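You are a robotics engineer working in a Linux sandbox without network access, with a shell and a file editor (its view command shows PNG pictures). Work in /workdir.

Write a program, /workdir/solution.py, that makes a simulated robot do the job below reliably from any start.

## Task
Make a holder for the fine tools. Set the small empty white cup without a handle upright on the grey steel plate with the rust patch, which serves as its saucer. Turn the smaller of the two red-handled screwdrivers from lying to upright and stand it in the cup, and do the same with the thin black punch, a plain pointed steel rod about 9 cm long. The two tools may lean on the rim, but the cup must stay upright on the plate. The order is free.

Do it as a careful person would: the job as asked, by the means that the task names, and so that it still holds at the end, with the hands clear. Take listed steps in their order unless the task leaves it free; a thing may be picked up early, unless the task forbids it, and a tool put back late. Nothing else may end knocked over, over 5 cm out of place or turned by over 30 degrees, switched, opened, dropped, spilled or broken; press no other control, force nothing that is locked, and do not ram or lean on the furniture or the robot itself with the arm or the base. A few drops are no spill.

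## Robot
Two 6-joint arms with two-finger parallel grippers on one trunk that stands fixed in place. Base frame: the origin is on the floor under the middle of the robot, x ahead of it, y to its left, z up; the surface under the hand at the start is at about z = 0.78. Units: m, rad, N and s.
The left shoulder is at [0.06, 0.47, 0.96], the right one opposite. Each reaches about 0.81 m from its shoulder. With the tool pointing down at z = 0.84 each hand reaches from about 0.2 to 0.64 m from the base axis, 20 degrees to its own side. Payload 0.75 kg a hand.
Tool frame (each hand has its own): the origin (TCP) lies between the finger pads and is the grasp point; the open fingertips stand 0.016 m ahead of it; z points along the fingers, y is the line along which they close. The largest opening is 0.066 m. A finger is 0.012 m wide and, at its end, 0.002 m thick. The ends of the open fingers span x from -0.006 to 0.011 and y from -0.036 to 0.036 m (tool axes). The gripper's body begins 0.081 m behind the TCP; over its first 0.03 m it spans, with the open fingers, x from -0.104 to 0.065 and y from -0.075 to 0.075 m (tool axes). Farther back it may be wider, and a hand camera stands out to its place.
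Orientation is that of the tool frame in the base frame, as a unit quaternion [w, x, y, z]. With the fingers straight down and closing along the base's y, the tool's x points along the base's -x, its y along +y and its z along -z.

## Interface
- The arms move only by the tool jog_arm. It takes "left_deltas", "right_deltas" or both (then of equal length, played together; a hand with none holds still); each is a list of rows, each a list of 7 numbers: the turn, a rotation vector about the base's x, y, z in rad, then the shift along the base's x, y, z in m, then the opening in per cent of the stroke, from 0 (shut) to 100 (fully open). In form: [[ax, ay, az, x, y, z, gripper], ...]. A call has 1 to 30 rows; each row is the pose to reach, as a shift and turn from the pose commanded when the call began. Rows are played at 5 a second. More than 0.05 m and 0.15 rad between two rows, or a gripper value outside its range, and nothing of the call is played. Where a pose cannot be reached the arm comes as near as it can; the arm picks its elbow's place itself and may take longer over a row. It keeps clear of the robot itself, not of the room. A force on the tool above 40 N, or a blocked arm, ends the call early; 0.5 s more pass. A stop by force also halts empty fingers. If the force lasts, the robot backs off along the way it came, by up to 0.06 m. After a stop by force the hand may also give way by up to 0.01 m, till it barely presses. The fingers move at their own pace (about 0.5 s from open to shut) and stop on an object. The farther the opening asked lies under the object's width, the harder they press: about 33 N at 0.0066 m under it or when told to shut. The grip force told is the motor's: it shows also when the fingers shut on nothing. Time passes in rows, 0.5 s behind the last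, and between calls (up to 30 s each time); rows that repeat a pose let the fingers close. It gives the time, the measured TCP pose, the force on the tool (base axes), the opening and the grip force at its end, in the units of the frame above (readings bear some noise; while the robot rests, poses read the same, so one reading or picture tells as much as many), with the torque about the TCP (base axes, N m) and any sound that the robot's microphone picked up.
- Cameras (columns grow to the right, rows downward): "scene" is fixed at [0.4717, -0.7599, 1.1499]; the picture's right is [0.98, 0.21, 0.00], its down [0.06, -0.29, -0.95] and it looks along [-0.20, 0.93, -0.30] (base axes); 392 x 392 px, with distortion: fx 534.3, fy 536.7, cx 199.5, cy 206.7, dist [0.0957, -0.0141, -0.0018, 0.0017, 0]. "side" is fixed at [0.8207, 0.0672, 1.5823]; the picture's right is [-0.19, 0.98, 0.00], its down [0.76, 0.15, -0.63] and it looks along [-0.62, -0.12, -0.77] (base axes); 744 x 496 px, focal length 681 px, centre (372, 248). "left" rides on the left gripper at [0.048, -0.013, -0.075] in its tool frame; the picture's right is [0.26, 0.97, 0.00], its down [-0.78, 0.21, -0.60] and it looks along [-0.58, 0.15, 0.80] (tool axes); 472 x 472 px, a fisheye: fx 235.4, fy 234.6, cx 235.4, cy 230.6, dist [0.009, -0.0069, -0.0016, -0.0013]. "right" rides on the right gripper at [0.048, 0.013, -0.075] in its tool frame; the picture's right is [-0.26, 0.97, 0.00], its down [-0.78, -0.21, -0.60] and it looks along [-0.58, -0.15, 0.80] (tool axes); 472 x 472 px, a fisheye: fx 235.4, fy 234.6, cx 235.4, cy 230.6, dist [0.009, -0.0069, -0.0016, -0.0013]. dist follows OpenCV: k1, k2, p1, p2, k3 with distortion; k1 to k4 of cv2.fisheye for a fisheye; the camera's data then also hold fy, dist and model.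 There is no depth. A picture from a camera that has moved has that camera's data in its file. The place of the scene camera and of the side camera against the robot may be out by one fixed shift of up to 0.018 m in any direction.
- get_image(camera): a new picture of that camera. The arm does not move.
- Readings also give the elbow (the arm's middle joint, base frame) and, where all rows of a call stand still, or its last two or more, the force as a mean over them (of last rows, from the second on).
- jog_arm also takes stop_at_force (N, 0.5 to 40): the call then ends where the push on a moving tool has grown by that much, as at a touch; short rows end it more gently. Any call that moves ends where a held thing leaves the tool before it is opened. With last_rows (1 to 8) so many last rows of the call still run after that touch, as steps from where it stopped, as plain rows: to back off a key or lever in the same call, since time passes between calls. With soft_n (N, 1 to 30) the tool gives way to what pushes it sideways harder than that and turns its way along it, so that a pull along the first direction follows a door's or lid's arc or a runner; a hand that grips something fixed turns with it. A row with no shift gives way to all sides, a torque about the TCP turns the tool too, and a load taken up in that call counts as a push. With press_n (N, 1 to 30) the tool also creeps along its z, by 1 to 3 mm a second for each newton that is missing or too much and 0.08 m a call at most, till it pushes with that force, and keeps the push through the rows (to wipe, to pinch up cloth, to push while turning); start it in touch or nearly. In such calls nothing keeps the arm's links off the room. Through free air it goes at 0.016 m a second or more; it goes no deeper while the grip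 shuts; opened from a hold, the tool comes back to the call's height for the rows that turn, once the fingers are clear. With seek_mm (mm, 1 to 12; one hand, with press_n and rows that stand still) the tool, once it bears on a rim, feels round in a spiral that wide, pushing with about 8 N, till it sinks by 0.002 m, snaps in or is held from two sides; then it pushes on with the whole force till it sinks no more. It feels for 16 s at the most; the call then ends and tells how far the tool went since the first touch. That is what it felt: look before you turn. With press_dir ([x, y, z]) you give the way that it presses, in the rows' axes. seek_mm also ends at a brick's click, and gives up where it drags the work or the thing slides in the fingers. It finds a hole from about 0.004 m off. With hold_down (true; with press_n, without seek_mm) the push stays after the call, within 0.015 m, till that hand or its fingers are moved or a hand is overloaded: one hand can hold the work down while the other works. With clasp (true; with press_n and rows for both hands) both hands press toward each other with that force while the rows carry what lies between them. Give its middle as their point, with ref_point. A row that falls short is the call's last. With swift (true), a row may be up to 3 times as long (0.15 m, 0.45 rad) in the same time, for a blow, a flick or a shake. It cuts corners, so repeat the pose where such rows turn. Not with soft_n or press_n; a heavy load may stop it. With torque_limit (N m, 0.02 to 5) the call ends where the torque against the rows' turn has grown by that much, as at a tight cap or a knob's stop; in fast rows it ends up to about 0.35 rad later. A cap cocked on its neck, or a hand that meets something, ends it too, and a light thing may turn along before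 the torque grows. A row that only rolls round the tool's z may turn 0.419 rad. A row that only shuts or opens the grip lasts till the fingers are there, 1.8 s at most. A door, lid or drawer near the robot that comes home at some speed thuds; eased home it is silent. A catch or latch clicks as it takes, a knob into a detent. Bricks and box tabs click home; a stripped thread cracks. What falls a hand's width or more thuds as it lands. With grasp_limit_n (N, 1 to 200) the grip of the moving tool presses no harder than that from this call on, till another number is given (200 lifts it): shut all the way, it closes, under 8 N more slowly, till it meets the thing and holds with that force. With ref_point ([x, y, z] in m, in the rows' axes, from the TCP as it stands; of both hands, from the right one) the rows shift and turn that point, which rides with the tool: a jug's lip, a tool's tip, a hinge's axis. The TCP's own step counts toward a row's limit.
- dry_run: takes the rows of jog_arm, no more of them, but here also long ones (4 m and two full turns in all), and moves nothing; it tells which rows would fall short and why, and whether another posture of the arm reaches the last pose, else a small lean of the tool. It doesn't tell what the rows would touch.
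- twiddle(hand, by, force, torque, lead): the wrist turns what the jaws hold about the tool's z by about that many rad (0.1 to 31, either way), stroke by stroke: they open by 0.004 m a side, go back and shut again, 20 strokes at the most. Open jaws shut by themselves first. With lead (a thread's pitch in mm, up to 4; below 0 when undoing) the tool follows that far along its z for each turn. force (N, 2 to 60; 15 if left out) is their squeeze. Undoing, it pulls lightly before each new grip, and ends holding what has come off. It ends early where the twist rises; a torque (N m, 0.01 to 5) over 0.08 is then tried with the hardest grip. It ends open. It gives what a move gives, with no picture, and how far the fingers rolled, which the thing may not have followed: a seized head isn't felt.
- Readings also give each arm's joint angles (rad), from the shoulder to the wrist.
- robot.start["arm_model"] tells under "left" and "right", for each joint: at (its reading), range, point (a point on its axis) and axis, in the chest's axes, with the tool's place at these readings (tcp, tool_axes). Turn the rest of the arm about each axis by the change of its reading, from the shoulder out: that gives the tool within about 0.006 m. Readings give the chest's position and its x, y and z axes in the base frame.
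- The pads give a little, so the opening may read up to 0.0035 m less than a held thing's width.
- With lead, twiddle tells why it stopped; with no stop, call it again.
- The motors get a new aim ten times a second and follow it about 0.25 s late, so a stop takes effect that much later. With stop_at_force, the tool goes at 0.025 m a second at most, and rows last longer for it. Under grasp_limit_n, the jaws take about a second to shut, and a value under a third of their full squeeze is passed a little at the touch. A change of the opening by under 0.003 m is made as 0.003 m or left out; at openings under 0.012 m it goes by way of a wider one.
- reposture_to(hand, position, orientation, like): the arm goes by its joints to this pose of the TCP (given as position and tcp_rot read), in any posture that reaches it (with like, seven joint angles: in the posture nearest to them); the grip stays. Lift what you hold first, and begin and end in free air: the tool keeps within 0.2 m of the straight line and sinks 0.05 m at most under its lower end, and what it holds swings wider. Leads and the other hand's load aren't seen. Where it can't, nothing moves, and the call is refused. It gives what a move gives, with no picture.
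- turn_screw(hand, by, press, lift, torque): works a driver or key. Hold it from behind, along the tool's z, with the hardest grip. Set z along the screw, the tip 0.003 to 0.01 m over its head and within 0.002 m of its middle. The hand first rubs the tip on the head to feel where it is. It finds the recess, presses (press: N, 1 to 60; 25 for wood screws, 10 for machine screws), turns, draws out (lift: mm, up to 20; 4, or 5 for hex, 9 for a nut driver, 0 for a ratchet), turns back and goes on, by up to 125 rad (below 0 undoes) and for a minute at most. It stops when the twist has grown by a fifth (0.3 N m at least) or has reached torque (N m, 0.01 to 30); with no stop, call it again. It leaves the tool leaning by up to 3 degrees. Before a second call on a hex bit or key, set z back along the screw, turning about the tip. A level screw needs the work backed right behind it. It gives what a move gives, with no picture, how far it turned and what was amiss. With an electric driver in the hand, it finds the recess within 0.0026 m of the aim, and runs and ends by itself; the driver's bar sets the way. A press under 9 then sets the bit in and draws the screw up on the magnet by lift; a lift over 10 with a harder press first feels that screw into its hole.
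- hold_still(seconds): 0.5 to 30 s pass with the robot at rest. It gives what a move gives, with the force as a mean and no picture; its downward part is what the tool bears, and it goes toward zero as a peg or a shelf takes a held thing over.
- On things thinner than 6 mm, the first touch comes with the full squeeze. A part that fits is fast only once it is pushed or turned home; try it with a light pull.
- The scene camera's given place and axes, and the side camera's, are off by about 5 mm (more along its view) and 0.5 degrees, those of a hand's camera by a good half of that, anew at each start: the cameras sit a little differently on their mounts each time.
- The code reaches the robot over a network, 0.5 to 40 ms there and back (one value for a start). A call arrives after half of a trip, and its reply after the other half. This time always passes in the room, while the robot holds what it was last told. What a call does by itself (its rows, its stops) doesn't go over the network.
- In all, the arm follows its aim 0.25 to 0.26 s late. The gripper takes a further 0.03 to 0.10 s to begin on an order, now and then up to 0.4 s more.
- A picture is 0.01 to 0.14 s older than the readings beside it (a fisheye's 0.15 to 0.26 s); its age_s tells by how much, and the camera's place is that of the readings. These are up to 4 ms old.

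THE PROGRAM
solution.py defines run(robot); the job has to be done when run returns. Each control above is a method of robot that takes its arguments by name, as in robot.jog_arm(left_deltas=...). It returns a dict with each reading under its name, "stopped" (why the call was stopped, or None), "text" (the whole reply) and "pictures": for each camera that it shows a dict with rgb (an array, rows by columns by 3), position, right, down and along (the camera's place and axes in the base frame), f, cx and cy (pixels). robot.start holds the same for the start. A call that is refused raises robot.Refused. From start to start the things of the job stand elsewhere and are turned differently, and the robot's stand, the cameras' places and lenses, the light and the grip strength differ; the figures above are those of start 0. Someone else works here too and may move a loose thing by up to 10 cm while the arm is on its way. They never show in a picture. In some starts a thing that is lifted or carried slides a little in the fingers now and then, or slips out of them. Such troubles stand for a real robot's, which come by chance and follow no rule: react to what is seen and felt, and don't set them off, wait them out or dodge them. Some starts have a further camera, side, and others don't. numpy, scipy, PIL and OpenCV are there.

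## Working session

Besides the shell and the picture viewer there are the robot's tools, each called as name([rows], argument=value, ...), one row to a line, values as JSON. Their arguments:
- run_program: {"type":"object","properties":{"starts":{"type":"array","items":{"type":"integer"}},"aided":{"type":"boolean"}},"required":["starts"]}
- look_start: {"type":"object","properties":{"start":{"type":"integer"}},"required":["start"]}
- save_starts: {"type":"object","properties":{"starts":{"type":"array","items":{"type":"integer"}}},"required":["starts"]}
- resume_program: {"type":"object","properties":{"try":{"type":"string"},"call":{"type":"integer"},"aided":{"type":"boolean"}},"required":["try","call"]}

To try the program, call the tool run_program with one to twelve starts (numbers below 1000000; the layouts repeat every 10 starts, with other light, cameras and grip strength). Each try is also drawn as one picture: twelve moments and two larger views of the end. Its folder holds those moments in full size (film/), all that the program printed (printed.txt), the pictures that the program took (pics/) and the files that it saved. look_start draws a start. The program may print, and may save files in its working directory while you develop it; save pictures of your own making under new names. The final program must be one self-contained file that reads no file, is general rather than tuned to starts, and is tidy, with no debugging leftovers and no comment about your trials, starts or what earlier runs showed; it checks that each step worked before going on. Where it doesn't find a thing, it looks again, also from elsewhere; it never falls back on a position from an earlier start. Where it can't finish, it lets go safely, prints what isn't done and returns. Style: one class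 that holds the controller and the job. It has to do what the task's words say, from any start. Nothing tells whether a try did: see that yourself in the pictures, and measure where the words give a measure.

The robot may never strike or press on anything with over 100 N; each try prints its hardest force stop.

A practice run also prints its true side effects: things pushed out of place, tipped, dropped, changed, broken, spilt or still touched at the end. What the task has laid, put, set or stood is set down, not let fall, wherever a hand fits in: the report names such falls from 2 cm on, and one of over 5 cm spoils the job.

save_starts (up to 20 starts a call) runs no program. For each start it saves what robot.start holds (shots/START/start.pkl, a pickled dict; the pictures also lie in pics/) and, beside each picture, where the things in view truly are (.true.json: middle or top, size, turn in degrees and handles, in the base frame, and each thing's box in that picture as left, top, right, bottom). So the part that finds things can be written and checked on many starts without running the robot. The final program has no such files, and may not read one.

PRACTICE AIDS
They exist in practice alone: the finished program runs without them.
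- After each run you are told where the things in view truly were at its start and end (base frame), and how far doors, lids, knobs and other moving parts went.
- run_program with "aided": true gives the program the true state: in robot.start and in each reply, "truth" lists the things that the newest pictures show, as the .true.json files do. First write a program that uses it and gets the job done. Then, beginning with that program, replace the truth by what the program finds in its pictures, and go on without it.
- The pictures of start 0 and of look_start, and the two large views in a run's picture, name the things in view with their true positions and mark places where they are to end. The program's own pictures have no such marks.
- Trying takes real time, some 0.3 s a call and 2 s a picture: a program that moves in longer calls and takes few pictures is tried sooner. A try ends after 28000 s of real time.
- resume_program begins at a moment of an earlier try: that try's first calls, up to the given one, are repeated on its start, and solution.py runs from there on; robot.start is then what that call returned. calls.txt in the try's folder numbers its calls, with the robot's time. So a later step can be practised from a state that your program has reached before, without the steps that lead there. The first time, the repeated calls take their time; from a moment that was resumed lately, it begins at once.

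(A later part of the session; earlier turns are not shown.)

View /workdir/my/v.png

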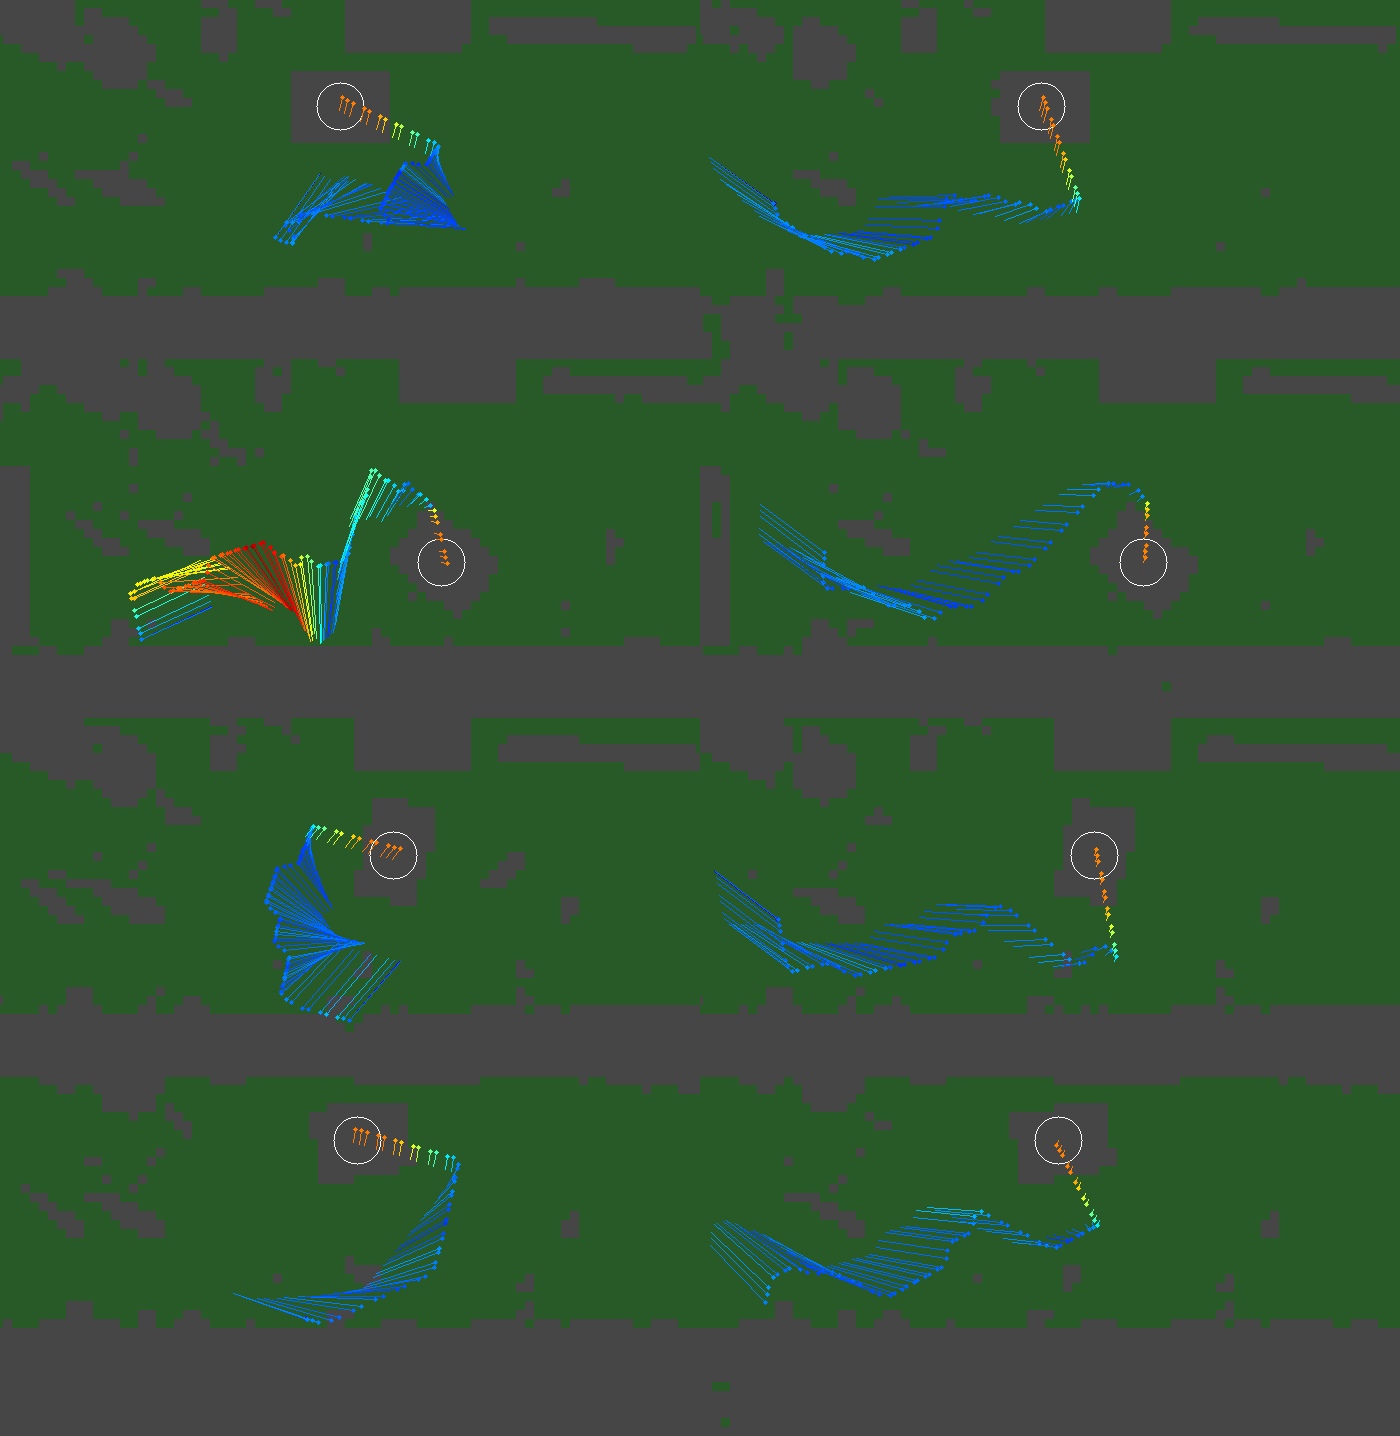

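```bash
cd /workdir && wc -l src/*.py
```

```text
  364 src/a_geom.py
  400 src/b_see.py
  921 src/c_job.py
   62 src/z_dev.py
 1747 total
```

```bash
cd /workdir && cat src/a_geom.py && sed -n 1,330p src/c_job.py
```

```text
"""Sets the white cup on the rusty plate and stands the punch and the small screwdriver in it.

The arms' readings are off by constant joint offsets.  These are fitted from how the texture of
the bench mat shifts between pictures of the hand cameras, so that all things can be measured,
and all moves planned, in the true base frame.
"""
from itertools import combinations, product
from types import SimpleNamespace

import cv2
import numpy as np
from scipy.ndimage import minimum_filter, uniform_filter
from scipy.optimize import least_squares
from scipy.spatial import KDTree
from scipy.spatial.transform import Rotation

# The robot.  Joints: waist, shoulder, elbow, forearm roll, wrist pitch, wrist roll.
HANDS = ("left", "right")
SIDE = {"left": 1, "right": -1}
OTHER = {"left": "right", "right": "left"}
SHOULDER = {hand: np.array([0.06, 0.47 * SIDE[hand], 0.96]) for hand in HANDS}
UPPER_ARM, UPPER_ARM_BEND, FOREARM, HAND_LENGTH = 0.30585, 0.19595, 0.3, 0.1997
JOINT_LOW = np.array([-3.0, -1.7, 0.7, -2.95, 0.25, -2.95])  # clear of stops and singularities
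JOINT_HIGH = np.array([3.0, 1.15, 2.8, 2.95, 2.1, 2.95])
JOINT_FRICTION = np.array([0.002, 0.0175, 0.007, 0.003, 0.003, 0.003])  # half the dead band, rad
JOINT_SAG = np.array([0.0, -0.018, -0.008, 0.0, 0.0, 0.0])  # command minus reading at rest
STROKE = 0.066
FINGERTIP = 0.016
PINCH = np.array([0.0, 0.0, 0.012])  # where the fingertips hold a tool
FINGER_SECTIONS = ((0.016, -0.006, 0.007, 0.003),  # z, least x, most x, thickness
                   (-0.045, -0.020, 0.027, 0.024),
                   (-0.070, -0.022, 0.026, 0.030))
HAND_BOXES = (((-0.022, 0.022), (-0.075, 0.075), (-0.100, -0.072)),  # rail
              ((-0.104, -0.050), (-0.028, 0.028), (-0.125, -0.090)),  # housing
              ((0.035, 0.065), (-0.025, 0.025), (-0.098, -0.070)),  # camera
              ((-0.035, 0.035), (-0.030, 0.030), (-0.230, -0.100)))  # wrist
STAND_FRONT, STAND_TOP = 0.17, 0.833

# The bench and the things of the job.
BENCH_Z = 0.78
BENCH_AREA = (0.19, 0.70, -0.60, 0.48)  # least and most x, least and most y
CUP_RADIUS, CUP_BORE, CUP_HEIGHT, CUP_FLOOR = 0.027, 0.0245, 0.070, 0.004
PLATE_SIZE, PLATE_HEIGHT = np.array([0.110, 0.080]), 0.008
# Lengths run from the butt: body is the part of the tool's own colour, profile gives radii.
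# light is the log of the body's brightness over the mat's; leans are those of a grasping hand.
TOOLS = {
    "punch": SimpleNamespace(
        length=0.086, radius=0.0035, body=0.086, balance=0.038, grip_in=0.008, leans=(10, 0, 18),
        profile=((0.0, 0.062, 0.084), (0.0035, 0.0035, 0.0014)), light=0.0, light_range=0.4),
    "screwdriver": SimpleNamespace(
        length=0.088, radius=0.006, body=0.060, balance=0.038, grip_in=0.009, leans=(20, 10, 0),
        profile=((0.0, 0.0595, 0.0605), (0.0055, 0.0055, 0.0015)), light=0.1, light_range=0.8)}
UP = np.array([0.0, 0.0, 1.0])


# ---------------------------------------------------------------------------------- geometry

def rot_y(angle):
    c, s = np.cos(angle), np.sin(angle)
    return np.array([[c, 0, s], [0, 1, 0], [-s, 0, c]])


def rot_z(angle):
    c, s = np.cos(angle), np.sin(angle)
    return np.array([[c, -s, 0], [s, c, 0], [0, 0, 1]])


def turn(rotvec):
    return cv2.Rodrigues(np.array(rotvec, float))[0]


def turn_between(start, end):
    return Rotation.from_matrix(end @ start.T).as_rotvec()


def unit(vector):
    return vector / np.linalg.norm(vector, axis=-1, keepdims=True)


def aligning(start, end):
    """The least rotation that turns one direction into another."""
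    axis = np.cross(unit(start), unit(end))
    return turn(unit(axis + 1e-12) * np.arctan2(np.linalg.norm(axis), unit(start) @ unit(end)))


def level(angle):
    """The horizontal unit vector of that bearing."""
    return np.stack([np.cos(angle), np.sin(angle), np.zeros_like(angle, float)], -1)


def bearing(vector):
    return np.arctan2(vector[1], vector[0])


def gap(a, b):
    """Horizontal distance."""
    return np.linalg.norm((np.asarray(a) - b)[..., :2], axis=-1)


def at_height(point, z):
    return np.array([point[0], point[1], z])


def segment_distance(points, a, b):
    share = np.clip((points - a) @ (b - a) / ((b - a) @ (b - a)), 0, 1)
    return np.linalg.norm(points - a - share[..., None] * (b - a), axis=-1)


def hand_axes(heading, tilt):
    """Tool axes with the fingers swung from straight down toward heading, the camera behind."""
    return rot_z(heading) @ rot_y(-tilt) @ np.diag([-1.0, 1.0, -1.0])


def elbow_at(hand, q):
    return SHOULDER[hand] + rot_z(q[0]) @ rot_y(q[1] + UPPER_ARM_BEND)[:, 2] * UPPER_ARM


def forward(hand, q):
    """Position and axes of the TCP at these joint angles."""
    forearm = rot_z(q[0]) @ rot_y(q[1] + q[2])
    axes = forearm @ rot_z(q[3]) @ rot_y(q[4]) @ rot_z(q[5])
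    return elbow_at(hand, q) + forearm[:, 2] * FOREARM + axes[:, 2] * HAND_LENGTH, axes


def inverse(hand, position, axes):
    """Joint angles for a TCP pose, elbow up and wrist pitched down; None beyond reach."""
    wrist = position - axes[:, 2] * HAND_LENGTH - SHOULDER[hand]
    cosine = (wrist @ wrist - UPPER_ARM ** 2 - FOREARM ** 2) / (2 * UPPER_ARM * FOREARM)
    if abs(cosine) > 1:
        return None
    bend = np.arccos(cosine)
    pitch = (np.arctan2(np.hypot(*wrist[:2]), wrist[2])
             - np.arctan2(FOREARM * np.sin(bend), UPPER_ARM + FOREARM * cosine))
    rest = (rot_z(bearing(wrist)) @ rot_y(pitch + bend)).T @ axes
    return np.array([bearing(wrist), pitch - UPPER_ARM_BEND, bend + UPPER_ARM_BEND,
                     bearing(rest[:, 2]), np.arccos(np.clip(rest[2, 2], -1, 1)),
                     np.arctan2(rest[2, 1], -rest[2, 0])])


def inverse_position(hand, position, q):
    """The first three joints of q changed so that the TCP comes to position; None if it can't."""
    q = q.copy()
    for _ in range(12):
        here = forward(hand, q)[0]
        if np.linalg.norm(position - here) < 2e-4:
            return q
        jacobian = np.array([forward(hand, q + step)[0] - here for step in 1e-4 * np.eye(6)[:3]])
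        q[:3] += np.clip(np.linalg.lstsq(jacobian.T / 1e-4, position - here, 1e-3)[0], -0.3, 0.3)
    return None


def read_joints(reading, hand):
    q, mirror = reading[hand + "_joint angles"], -SIDE[hand]
    return np.array([mirror * q[0], q[1], q[3], mirror * q[4], q[5], mirror * q[6]])


def corrected(hand, q, offsets, position, axes):
    """Where a frame on the hand truly is that the motors' angles q put at position and axes."""
    (read_at, read_axes), (true_at, true_axes) = forward(hand, q), forward(hand, q + offsets)
    error = true_axes @ read_axes.T
    return true_at + error @ (position - read_at), error @ axes


def finger_points(opening, side):
    """Points that outline one finger, in the tool frame."""
    corners = np.array([(x, side * (opening / 2 + y), z) for z, low, high, thick in FINGER_SECTIONS
                        for x in (low, high) for y in (0, thick)])
    between = [corners[:-4] * (1 - share) + corners[4:] * share for share in (0.2, 0.45, 0.7)]
    return np.concatenate([corners] + between)


def hand_parts(opening):
    """For each convex part of the hand, points that outline it in the tool frame."""
    boxes = [np.array(list(product(*[np.linspace(low, high, 2 + int((high - low) / 0.05))
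                                     for low, high in box]))) for box in HAND_BOXES]
    return [finger_points(opening, 1), finger_points(opening, -1)] + boxes


def hand_points(opening):
    return np.concatenate(hand_parts(opening))


# ----------------------------------------------------------------------------------- cameras

def to_pixels(view, points):
    """Projects points of the base frame through the fisheye of a hand camera."""
    local = (points - view.position) @ view.axes
    radius = np.hypot(local[..., 0], local[..., 1]) + 1e-12
    angle = np.minimum(np.arctan2(radius, local[..., 2]), 1.45)
    bent = angle * np.polyval(np.r_[view.dist[::-1], 1], angle * angle)
    return local[..., :2] * (bent / radius)[..., None] * view.focal + view.centre


def to_rays(view, pixels):
    """Directions, in the base frame, in which the camera sees these pixels."""
    flat = (pixels - view.centre) / view.focal
    bent = np.linalg.norm(flat, axis=-1, keepdims=True) + 1e-12
    angle = bent
    for _ in range(4):
        angle = bent / np.polyval(np.r_[view.dist[::-1], 1], angle * angle)
    return np.concatenate([flat / bent * np.sin(angle), np.cos(angle)], -1) @ view.axes.T


def hit_level(origin, rays, z):
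    return origin + rays * ((z - origin[..., 2]) / np.minimum(rays[..., 2], -1e-3))[..., None]


def read_pixels(image, pixels):
    """The values of an image at these places; zero outside it."""
    flat = pixels.reshape(-1, 2).astype(np.float32)
    grid = np.resize(flat, (len(flat) // 1024 + 1, 1024, 2))
    values = cv2.remap(image, grid, None, cv2.INTER_LINEAR).reshape(-1, *image.shape[2:])
    return values[:len(flat)].reshape(pixels.shape[:-1] + image.shape[2:])


def sample(view, image, points):
    """The values of an image of that view where it shows the points."""
    return read_pixels(image, to_pixels(view, points))


def bench_grid(cell, z, area=BENCH_AREA):
    x, y = np.meshgrid(np.arange(*area[:2], cell), np.arange(*area[2:], cell), indexing="ij")
    return np.stack([x, y, np.full_like(x, z)], -1)


def footprint(view, points):
    """How much of a level surface at these points one pixel covers, in m."""
    offset = points - view.position
    return (offset ** 2).sum(-1) / np.maximum(-offset[..., 2], 1e-3) / view.focal[0]


def blur(image, sigma):
    return cv2.GaussianBlur(image.astype(np.float32), (0, 0), sigma)


def masked_blur(image, mask, sigma):
    return blur(image * mask, sigma) / (blur(mask, sigma) + 1e-6)


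def grown(mask, pixels):
    disc = cv2.getStructuringElement(cv2.MORPH_ELLIPSE, (2 * abs(pixels) + 1,) * 2)
    return (cv2.dilate if pixels > 0 else cv2.erode)(mask.astype(np.uint8), disc) > 0


def covered(view, solids, margin):
    """The pixels that convex solids, each given by points, hide in a view."""
    mask = np.zeros(view.light.shape, np.uint8)
    for points in solids:
        cv2.fillConvexPoly(mask, cv2.convexHull(to_pixels(view, points).astype(np.int32)), 1)
    return grown(mask, margin)


def make_view(picture, hand, reading):
    """A picture of a hand camera, with its lens, its stated pose and its colour measures."""
    u, _, v = np.linalg.svd(np.array([picture[axis] for axis in ("right", "down", "along")]).T)
    view = SimpleNamespace(
        hand=hand, q=read_joints(reading, hand), opening=reading[hand + "_opening"],
        stated=(np.array(picture["position"], float), u @ v),
        focal=np.array([picture["f"], picture.get("fy", picture["f"])]),
        centre=np.array([picture["cx"], picture["cy"]]),
        dist=np.array(picture.get("dist", np.zeros(4)), float)[:4])
    view.position, view.axes = view.stated
    view.rgb = np.asarray(picture["rgb"])
    logs = np.log(blur(view.rgb, 0.7) + 4)
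    view.light = logs.mean(2)
    view.green = logs[..., 1] - logs[..., 0]  # high on the mat, near 0 on grey, negative on red
    view.warm = logs[..., 1] - logs[..., 2]  # negative on blue, high on wood and brass

    rows, columns = np.indices(view.light.shape)
    inside = np.hypot(columns - view.centre[0], rows - view.centre[1]) < 1.03 * view.focal[0]
    tcp, axes = forward(hand, view.q)
    fingers = [tcp + finger_points(view.opening, side) @ axes.T for side in (1, -1)]
    view.free = np.float32(inside & ~covered(view, fingers, 8) & (rows < 0.86 * len(rows)))
    view.mat = (inside & (blur(view.green, 1) > 0.22) & (blur(view.warm, 1) > 0.02)
                & (view.light > np.log(18))).astype(np.float32)
    view.light -= np.median(view.light[view.mat > 0]) if view.mat.mean() > 0.03 else np.log(60)
    return view


# ------------------------------------------------------------------------------- calibration

TEXTURE_CELL, TEXTURE_PATCH = 0.0015, 16
# Expected errors: per hand six joint offsets and the camera's turn and shift; the bench's height.
CALIBRATION_SPREAD = np.r_[2 * ([0.015, 0.01, 0.01, 0.05, 0.05, 0.06] + 3 * [0.004] + 3 * [0.002]),
                           0.003]


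def hand_errors(calibration, hand):
    """Joint offsets, camera turn and camera shift of one hand."""
    start = 12 * HANDS.index(hand)
    return np.split(calibration[start:start + 12], [6, 9])


def camera_pose(view, calibration):
    offsets, camera_turn, camera_shift = hand_errors(calibration, view.hand)
    position, axes = corrected(view.hand, view.q, offsets, *view.stated)
    return position + axes @ camera_shift - calibration[-1] * UP, axes @ turn(camera_turn)


def mat_texture(view, grid):
    """The mat's fine mottling as seen from above, and where it is known."""
    known = sample(view, grown(view.mat > 0, -3).astype(np.float32), grid) > 0.99
    known = (known & (footprint(view, grid) < 0.003)).astype(np.float32)
    shade = sample(view, view.light - 0.3 * view.green, grid)
    return (masked_blur(shade, known, 1.1) - masked_blur(shade, known, 6)) * known, known


def match_textures(first, second, grid, reach):
    """Pairs of bench points at which two textures show the same spot of the mat."""
    (texture, known), (other, other_known) = first, second
    half, search = TEXTURE_PATCH, int(reach / TEXTURE_CELL)
    padded = cv2.copyMakeBorder(other, *[search] * 4, cv2.BORDER_CONSTANT)
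    cover = np.minimum(*[cv2.blur(mask, (2 * half + 1,) * 2) for mask in (known, other_known)])
    found = []
    for i, j in product(*[range(half, size - half, half) for size in known.shape]):
        if cover[i, j] < 0.65:
            continue
        patch = texture[i - half:i + half + 1, j - half:j + half + 1]
        around = padded[i - half:i + half + 1 + 2 * search, j - half:j + half + 1 + 2 * search]
        score = cv2.matchTemplate(around, patch, cv2.TM_CCORR_NORMED)
        a, b = np.unravel_index(score.argmax(), score.shape)
        if score[a, b] > 0.5 and 0 < min(a, b) and max(a, b) < 2 * search:
            fine = [(low - high) / (2 * (low + high - 2 * top) - 1e-9)
                    for low, top, high in (score[a - 1:a + 2, b], score[a, b - 1:b + 2])]
            shift = (np.array([a, b]) + fine - search) * TEXTURE_CELL
            found.append((grid[i, j], grid[i, j] + np.r_[shift, 0]))
    if len(found) < 7:
        return None
    found = np.array(found)
    ends = [np.ascontiguousarray(found[:, k, :2] * 1000, np.float32) for k in (0, 1)]
    agree = cv2.estimateAffine2D(*ends, ransacReprojThreshold=1.5 + 40 * reach)[1].ravel() > 0
    return found[agree] if agree.sum() >= max(7, 0.4 * len(found)) else None


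def tie_views(first, second, points):
    """Turns matched bench points into rays of the two cameras, which outlast a calibration."""
    views = (first, second)
    spread = np.hypot(*[footprint(view, points[:, k]) for k, view in enumerate(views)])
    return SimpleNamespace(
< truncated lines 340-406 >
...       self.sag = {hand: JOINT_SAG.copy() for hand in HANDS}
        self.aim = {hand: self.joints(hand) + JOINT_SAG for hand in HANDS}
        self.adrift = set()  # hands whose commanded pose a stop has changed
        self.opening = {hand: STROKE for hand in HANDS}
        self.held = {}  # hand: the thing in it, with marks in the tool frame
        self.room = np.stack([bench_grid(ROOM_CELL, BENCH_Z + height)
                              for height in np.arange(0.02, ROOM_HEIGHT, ROOM_CELL)], 2)
        self.seen_clear = np.zeros(self.room.shape[:3], bool)
        self.seen_mat = np.zeros(self.room.shape[:2], bool)
        self.unknown = np.ones(self.seen_clear.shape)
        self.bench_front = None
        self.things = {}  # name: where it was seen last
        self.mistaken = {name: [] for name in TOOLS}  # solids of things that only looked like a tool
        self.offered = set()  # tools that were over the cup and may be in it
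        self.stood = {}  # name: a tool seen standing in the cup

    # ------------------------------------------------------------------------------ the arms

    def joints(self, hand):
        return read_joints(self.reading, hand)

    def offsets(self, hand):
        return hand_errors(self.calibration, hand)[0]

    def pose_at(self, hand, q):
        """The true pose of the TCP at the motor angles q."""
        position, axes = forward(hand, q + self.offsets(hand))
        return position - self.calibration[-1] * UP, axes

    def pose(self, hand):
        """The true pose of the TCP now."""
        q = self.joints(hand)
        position, axes = corrected(hand, q, self.offsets(hand),
                                   np.array(self.reading[hand + "_position"]), forward(hand, q)[1])
        return position - self.calibration[-1] * UP, axes

    def solve(self, hand, position, axes, slack=0.0):
        """Motor angles for a true pose, or None where the arm can't take it."""
        q = inverse(hand, position + self.calibration[-1] * UP, axes)
        if q is None:
            return None
        q = q - self.offsets(hand)
        return q if np.all(q > JOINT_LOW - slack) and np.all(q < JOINT_HIGH + slack) else None

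    def line(self, hand, q, position, axes, step):
        """Motor angles along the straight way from q to a pose, or None."""
        start, start_axes = self.pose_at(hand, q)
        rotvec = turn_between(start_axes, axes)
        count = int(max(np.linalg.norm(position - start) / step,
                        np.linalg.norm(rotvec) / (4 * step))) + 1
        path = [q]
        for share in np.arange(1, count + 1) / count:
            path.append(self.solve(hand, start + share * (position - start),
                                   turn(share * rotvec) @ start_axes, slack=0.05))
            if path[-1] is None or np.abs(path[-1] - path[-2]).max() > 0.5:
                return None
        return path[1:]

    def swing(self, hand, q, position, axes, step):
        """Like line, but the wrist's joints turn evenly, which keeps them off their limits."""
        goal = self.solve(hand, position, axes, slack=0.05)
        if goal is None:
            return None
        offsets = self.offsets(hand)
        start, end = forward(hand, q + offsets)[0], forward(hand, goal + offsets)[0]
        count = int(max(np.linalg.norm(end - start), np.abs(goal - q).max() / 4.3) / step) + 1
        path = []
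        for share in np.arange(1, count) / count:
            even = q + share * (goal - q)
            exact = inverse_position(hand, start + share * (end - start), even + offsets)
            usable = exact is not None and exact[2] - offsets[2] > JOINT_LOW[2]
            path.append(exact - offsets if usable else even)
        return path + [goal]

    def follow(self, hand, path, opening=None, rest=1):
        """Plays a path of motor angles, each joint commanded ahead of it by its friction."""
        if opening is not None:
            self.opening[hand] = opening
        start = self.joints(hand)
        aims, lead, mark, way = [self.aim[hand]], self.aim[hand] - start, start, np.zeros(6)
        for q in path:
            moving = np.abs(q - mark) > 0.002
            way = np.where(moving, np.sign(q - mark), way)
            mark = np.where(moving, q, mark)
            aim = q + np.where(way != 0, self.sag[hand] + way * JOINT_FRICTION, lead)
            (a, a_axes), (b, b_axes) = forward(hand, aims[-1]), forward(hand, aim)
            parts = int(max(np.linalg.norm(b - a) / 0.04,
                            np.linalg.norm(turn_between(a_axes, b_axes)) / 0.135)) + 1
            aims += list(np.linspace(aims[-1], aim, parts + 1)[1:])
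        self.play(hand, aims[1:] + aims[-1:] * rest)
        if np.linalg.norm(forward(hand, path[-1])[0] - self.reading[hand + "_position"]) > 0.035:
            self.aim[hand] = self.joints(hand) + self.sag[hand]
            self.adrift.add(hand)
            raise RuntimeError(f"the {hand} arm fell short")
        lag = self.aim[hand] - self.joints(hand) - way * JOINT_FRICTION
        sag = np.clip(lag, JOINT_SAG - 0.03, JOINT_SAG + 0.03)
        self.sag[hand] += 0.7 * (way != 0) * (sag - self.sag[hand])

    def play(self, hand, aims):
        """Sends commanded joint angles to the robot as rows of TCP poses."""
        percent = float(np.clip(100 * self.opening[hand] / STROKE, 0, 100))
        for first in range(0, len(aims), 30):
            origin, origin_axes = forward(hand, self.aim[hand])
            poses = [forward(hand, aim) for aim in aims[first:first + 30]]
            rows = [np.r_[turn_between(origin_axes, axes), position - origin, percent].tolist()
                    for position, axes in poses]
            try:
                self.reading = self.robot.jog_arm(**{hand + "_deltas": rows})
            except self.robot.Refused as refusal:
                raise RuntimeError(f"a move of the {hand} arm was refused: {refusal}") from None
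            self.aim[hand] = aims[first:first + 30][-1]
            if self.reading["stopped"]:
                self.aim = {each: self.joints(each) for each in HANDS}
                self.adrift = set(HANDS)
                raise RuntimeError(f"the {hand} arm {self.reading['stopped']}")

    def regain(self, hand):
        """Commands the present pose outright, so that the commanded pose is known again."""
        self.sag[hand] = JOINT_SAG.copy()
        aim = self.joints(hand) + JOINT_SAG
        position, axes = forward(hand, aim)
        try:
            self.reading = self.robot.reposture_to(
                hand=hand, position=position.tolist(), like=self.reading[hand + "_joint angles"],
                orientation=np.roll(Rotation.from_matrix(axes).as_quat(), 1).tolist())
        except self.robot.Refused:
            return
        self.aim[hand] = aim
        self.adrift.discard(hand)

    def grip(self, hand, opening):
        """Sets the fingers and returns the opening that they come to."""
        self.opening[hand] = opening
        self.play(hand, [self.aim[hand]] * 4)
        return self.reading[hand + "_opening"]

    def move(self, hand, position, axes, step=SLOW, opening=None):
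        path = self.line(hand, self.joints(hand), position, axes, step)
        if path is None:
            raise RuntimeError(f"the {hand} arm has no straight way to {position.round(3)}")
        self.follow(hand, path, opening)

    def settle(self, hand, position, axes, tolerance=0.002):
        """Corrects the pose till the TCP is within tolerance of position."""
        for _ in range(4):
            if np.linalg.norm(self.pose(hand)[0] - position) < tolerance:
                return
            self.move(hand, position, axes, CREEP)

    def rise(self, hand, height, step=SLOW):
        """Lifts the hand; at the end of its reach it draws back as it goes."""
        position, axes = self.pose(hand)
        back = unit(at_height(SHOULDER[hand] - position, 0))
        for retreat in (0.0, 0.2, 0.5, 1.0):
            path = self.line(hand, self.joints(hand), position + height * (UP + retreat * back),
                             axes, step)
            if path is not None:
                return self.follow(hand, path)
        raise RuntimeError(f"the {hand} arm can't rise")

    def body(self, hand, opening=0.0):
        """Points that outline a hand and what it holds, in the tool frame.  A tool may swing."""
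        points = hand_points(max(self.reading[hand + "_opening"], opening))
        held = self.held.get(hand)
        if held is None:
            return points
        if held.name == "cup":
            return np.concatenate([points, solid("cup", held.marks)])
        rod = np.linspace(PINCH, held.marks[1], 4)[1:] - PINCH
        return np.concatenate([points] + [PINCH + rod @ rot_y(angle) for angle in (0, 0.5, 1.0)])

    def arm_points(self, hand, position, axes):
        """Points that outline a hand at a pose, and its forearm."""
        q = self.solve(hand, position, axes, slack=0.5)
        forearm = tube([position - HAND_LENGTH * axes[:, 2], elbow_at(hand, q)], 0.03)
        forearm = np.linspace(*np.split(forearm[::4], 2), 7).reshape(-1, 3)
        return np.concatenate([hand_points(self.opening[hand]) @ axes.T + position, forearm])

    def travel(self, hand, position, axes, opening=None, step=FAST):
        """Brings the hand to a pose by the lowest way that keeps it and its load clear."""
        q = self.joints(hand)
        start, start_axes = self.pose_at(hand, q)
        body, routes = self.body(hand, opening or 0), []
        for height in (0.0, 0.88, 0.92, 0.96, 1.0, 1.06):
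            if 0 < height <= min(start[2], position[2]):
                continue
            above = at_height(position, max(height, position[2]))
            path = [q]
            if height > start[2]:
                path = self.line(hand, q, at_height(start, height), start_axes, step)
            across = path and self.swing(hand, path[-1], above, axes, step)
            down = across and self.line(hand, across[-1], position, axes, step)
            if down:
                path = path + across + down
                poses = [self.pose_at(hand, joints) for joints in path]
                cost = self.crowding(np.array([body @ frame.T + at for at, frame in poses])).sum()
                routes.append((cost + 0.04 * len(path), path))
        if not routes:
            raise RuntimeError(f"the {hand} arm has no way to {position.round(3)}")
        self.follow(hand, min(routes, key=lambda route: route[0])[1], opening)

    def outlook(self, hand, x, y, z, heading, tilt):
        side = SIDE[hand]
        return np.array([x, side * y, z]), hand_axes(np.radians(side * heading), np.radians(tilt))

    def is_parked(self, hand):
        return np.linalg.norm(self.pose(hand)[0] - self.outlook(hand, *PARKED)[0]) < 0.04

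    def park(self, hand):
        if not self.is_parked(hand):
            self.travel(hand, *self.outlook(hand, *PARKED))

    def make_way_for(self, hand):
        self.park(OTHER[hand])

    def strain(self, hand, *poses):
        """How awkward the worst of these poses is: near a limit, or with the forearm rolled far."""
        postures = [self.solve(hand, *pose) for pose in poses]
        if any(q is None for q in postures):
            return np.inf
        return max(8 * np.clip(0.3 - np.minimum(q - JOINT_LOW, JOINT_HIGH - q), 0, None).sum()
                   + 0.3 * abs(q[3]) + 0.1 * abs(q[5]) for q in postures)

    # ------------------------------------------------------------------------------ the room

    def look(self, hand):
        """Takes a picture, improves the calibration with it and notes the free room it shows."""
        picture = self.robot.get_image(camera=hand)["pictures"][hand]
        view = make_view(picture, hand, self.reading)
        view.position, view.axes = camera_pose(view, self.calibration)
        self.views.append(view)
        if self.bench_front is not None:
            view.texture = mat_texture(view, bench_grid(TEXTURE_CELL, BENCH_Z))
            partners = sorted(self.views[:-1],
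                              key=lambda other: -(other.texture[1] * view.texture[1]).sum())[:3]
            self.calibrate([(view, other) for other in partners], 0.015)
            self.note_room(view)
        return view

    def calibrate(self, pairs, reach):
        grid = bench_grid(TEXTURE_CELL, BENCH_Z)
        for view in {id(view): view for pair in pairs for view in pair}.values():
            view.texture = mat_texture(view, grid)
        for first, second in pairs:
            points = match_textures(first.texture, second.texture, grid, reach)
            if points is not None:
                self.ties.append(tie_views(first, second, points))
        if self.ties:
            self.calibration = fit_calibration(self.ties, self.calibration)
        for view in self.views:
            view.position, view.axes = camera_pose(view, self.calibration)

    def note_room(self, view):
        """A place is free if the mat is seen through it, or under it along the bench's front."""
        x = self.room[..., 0] - self.bench_front
        self.seen_mat |= sample(view, view.mat, bench_grid(ROOM_CELL, BENCH_Z)) > 0.9
        strip = grown(self.seen_mat[np.abs(x[:, 0, 0] - 0.03).argmin()][None], -1)[..., None]
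        self.note_clear((sample(view, grown(view.mat > 0, -1).astype(np.float32), self.room) > 0.9)
                        | (x < 0) | ((x < 0.06) & strip))

    def note_clear(self, places):
        self.seen_clear |= places
        self.unknown = uniform_filter((~self.seen_clear).astype(np.float32), 3) ** 2

    def cells(self, points):
        """Indices of the room's nearest cells."""
        cells = np.round((points - self.room[0, 0, 0]) / ROOM_CELL).astype(int)
        return tuple(np.moveaxis(np.clip(cells, 0, np.array(self.unknown.shape) - 1), -1, 0))

    def crowding(self, points, mind_cup=True):
        """A penalty for points of a hand that come near the stand, the cup or unknown room."""
        x, z = points[..., 0], points[..., 2]
        struck = ((x < STAND_FRONT + 0.012) & (z < STAND_TOP + 0.022)) | (z < BENCH_Z - 0.004)
        if mind_cup and "cup" in self.things:
            rim = self.things["cup"].marks[1]
            top = rim[2] + (0.03 if self.stood else 0.012)
            struck |= (gap(points, rim) < CUP_RADIUS + 0.022) & (z < top)
        unknown = self.unknown[self.cells(points)] * (z < BENCH_Z + ROOM_HEIGHT)
        return (5.0 * struck + 0.5 * unknown).sum(-1)

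    def mat_room(self, but):
        """For each place of the bench, how far the mat is free around it, of all but one thing."""
        places, free = bench_grid(ROOM_CELL, BENCH_Z), self.seen_mat.copy()
        for name, thing in self.things.items():
            if name != but:
                free &= gap(places, thing.marks.mean(0)) > (0.045 if name in TOOLS else 0.06)
        return ROOM_CELL * cv2.distanceTransform(free.astype(np.uint8), cv2.DIST_L2, 5)

    def survey(self):
```

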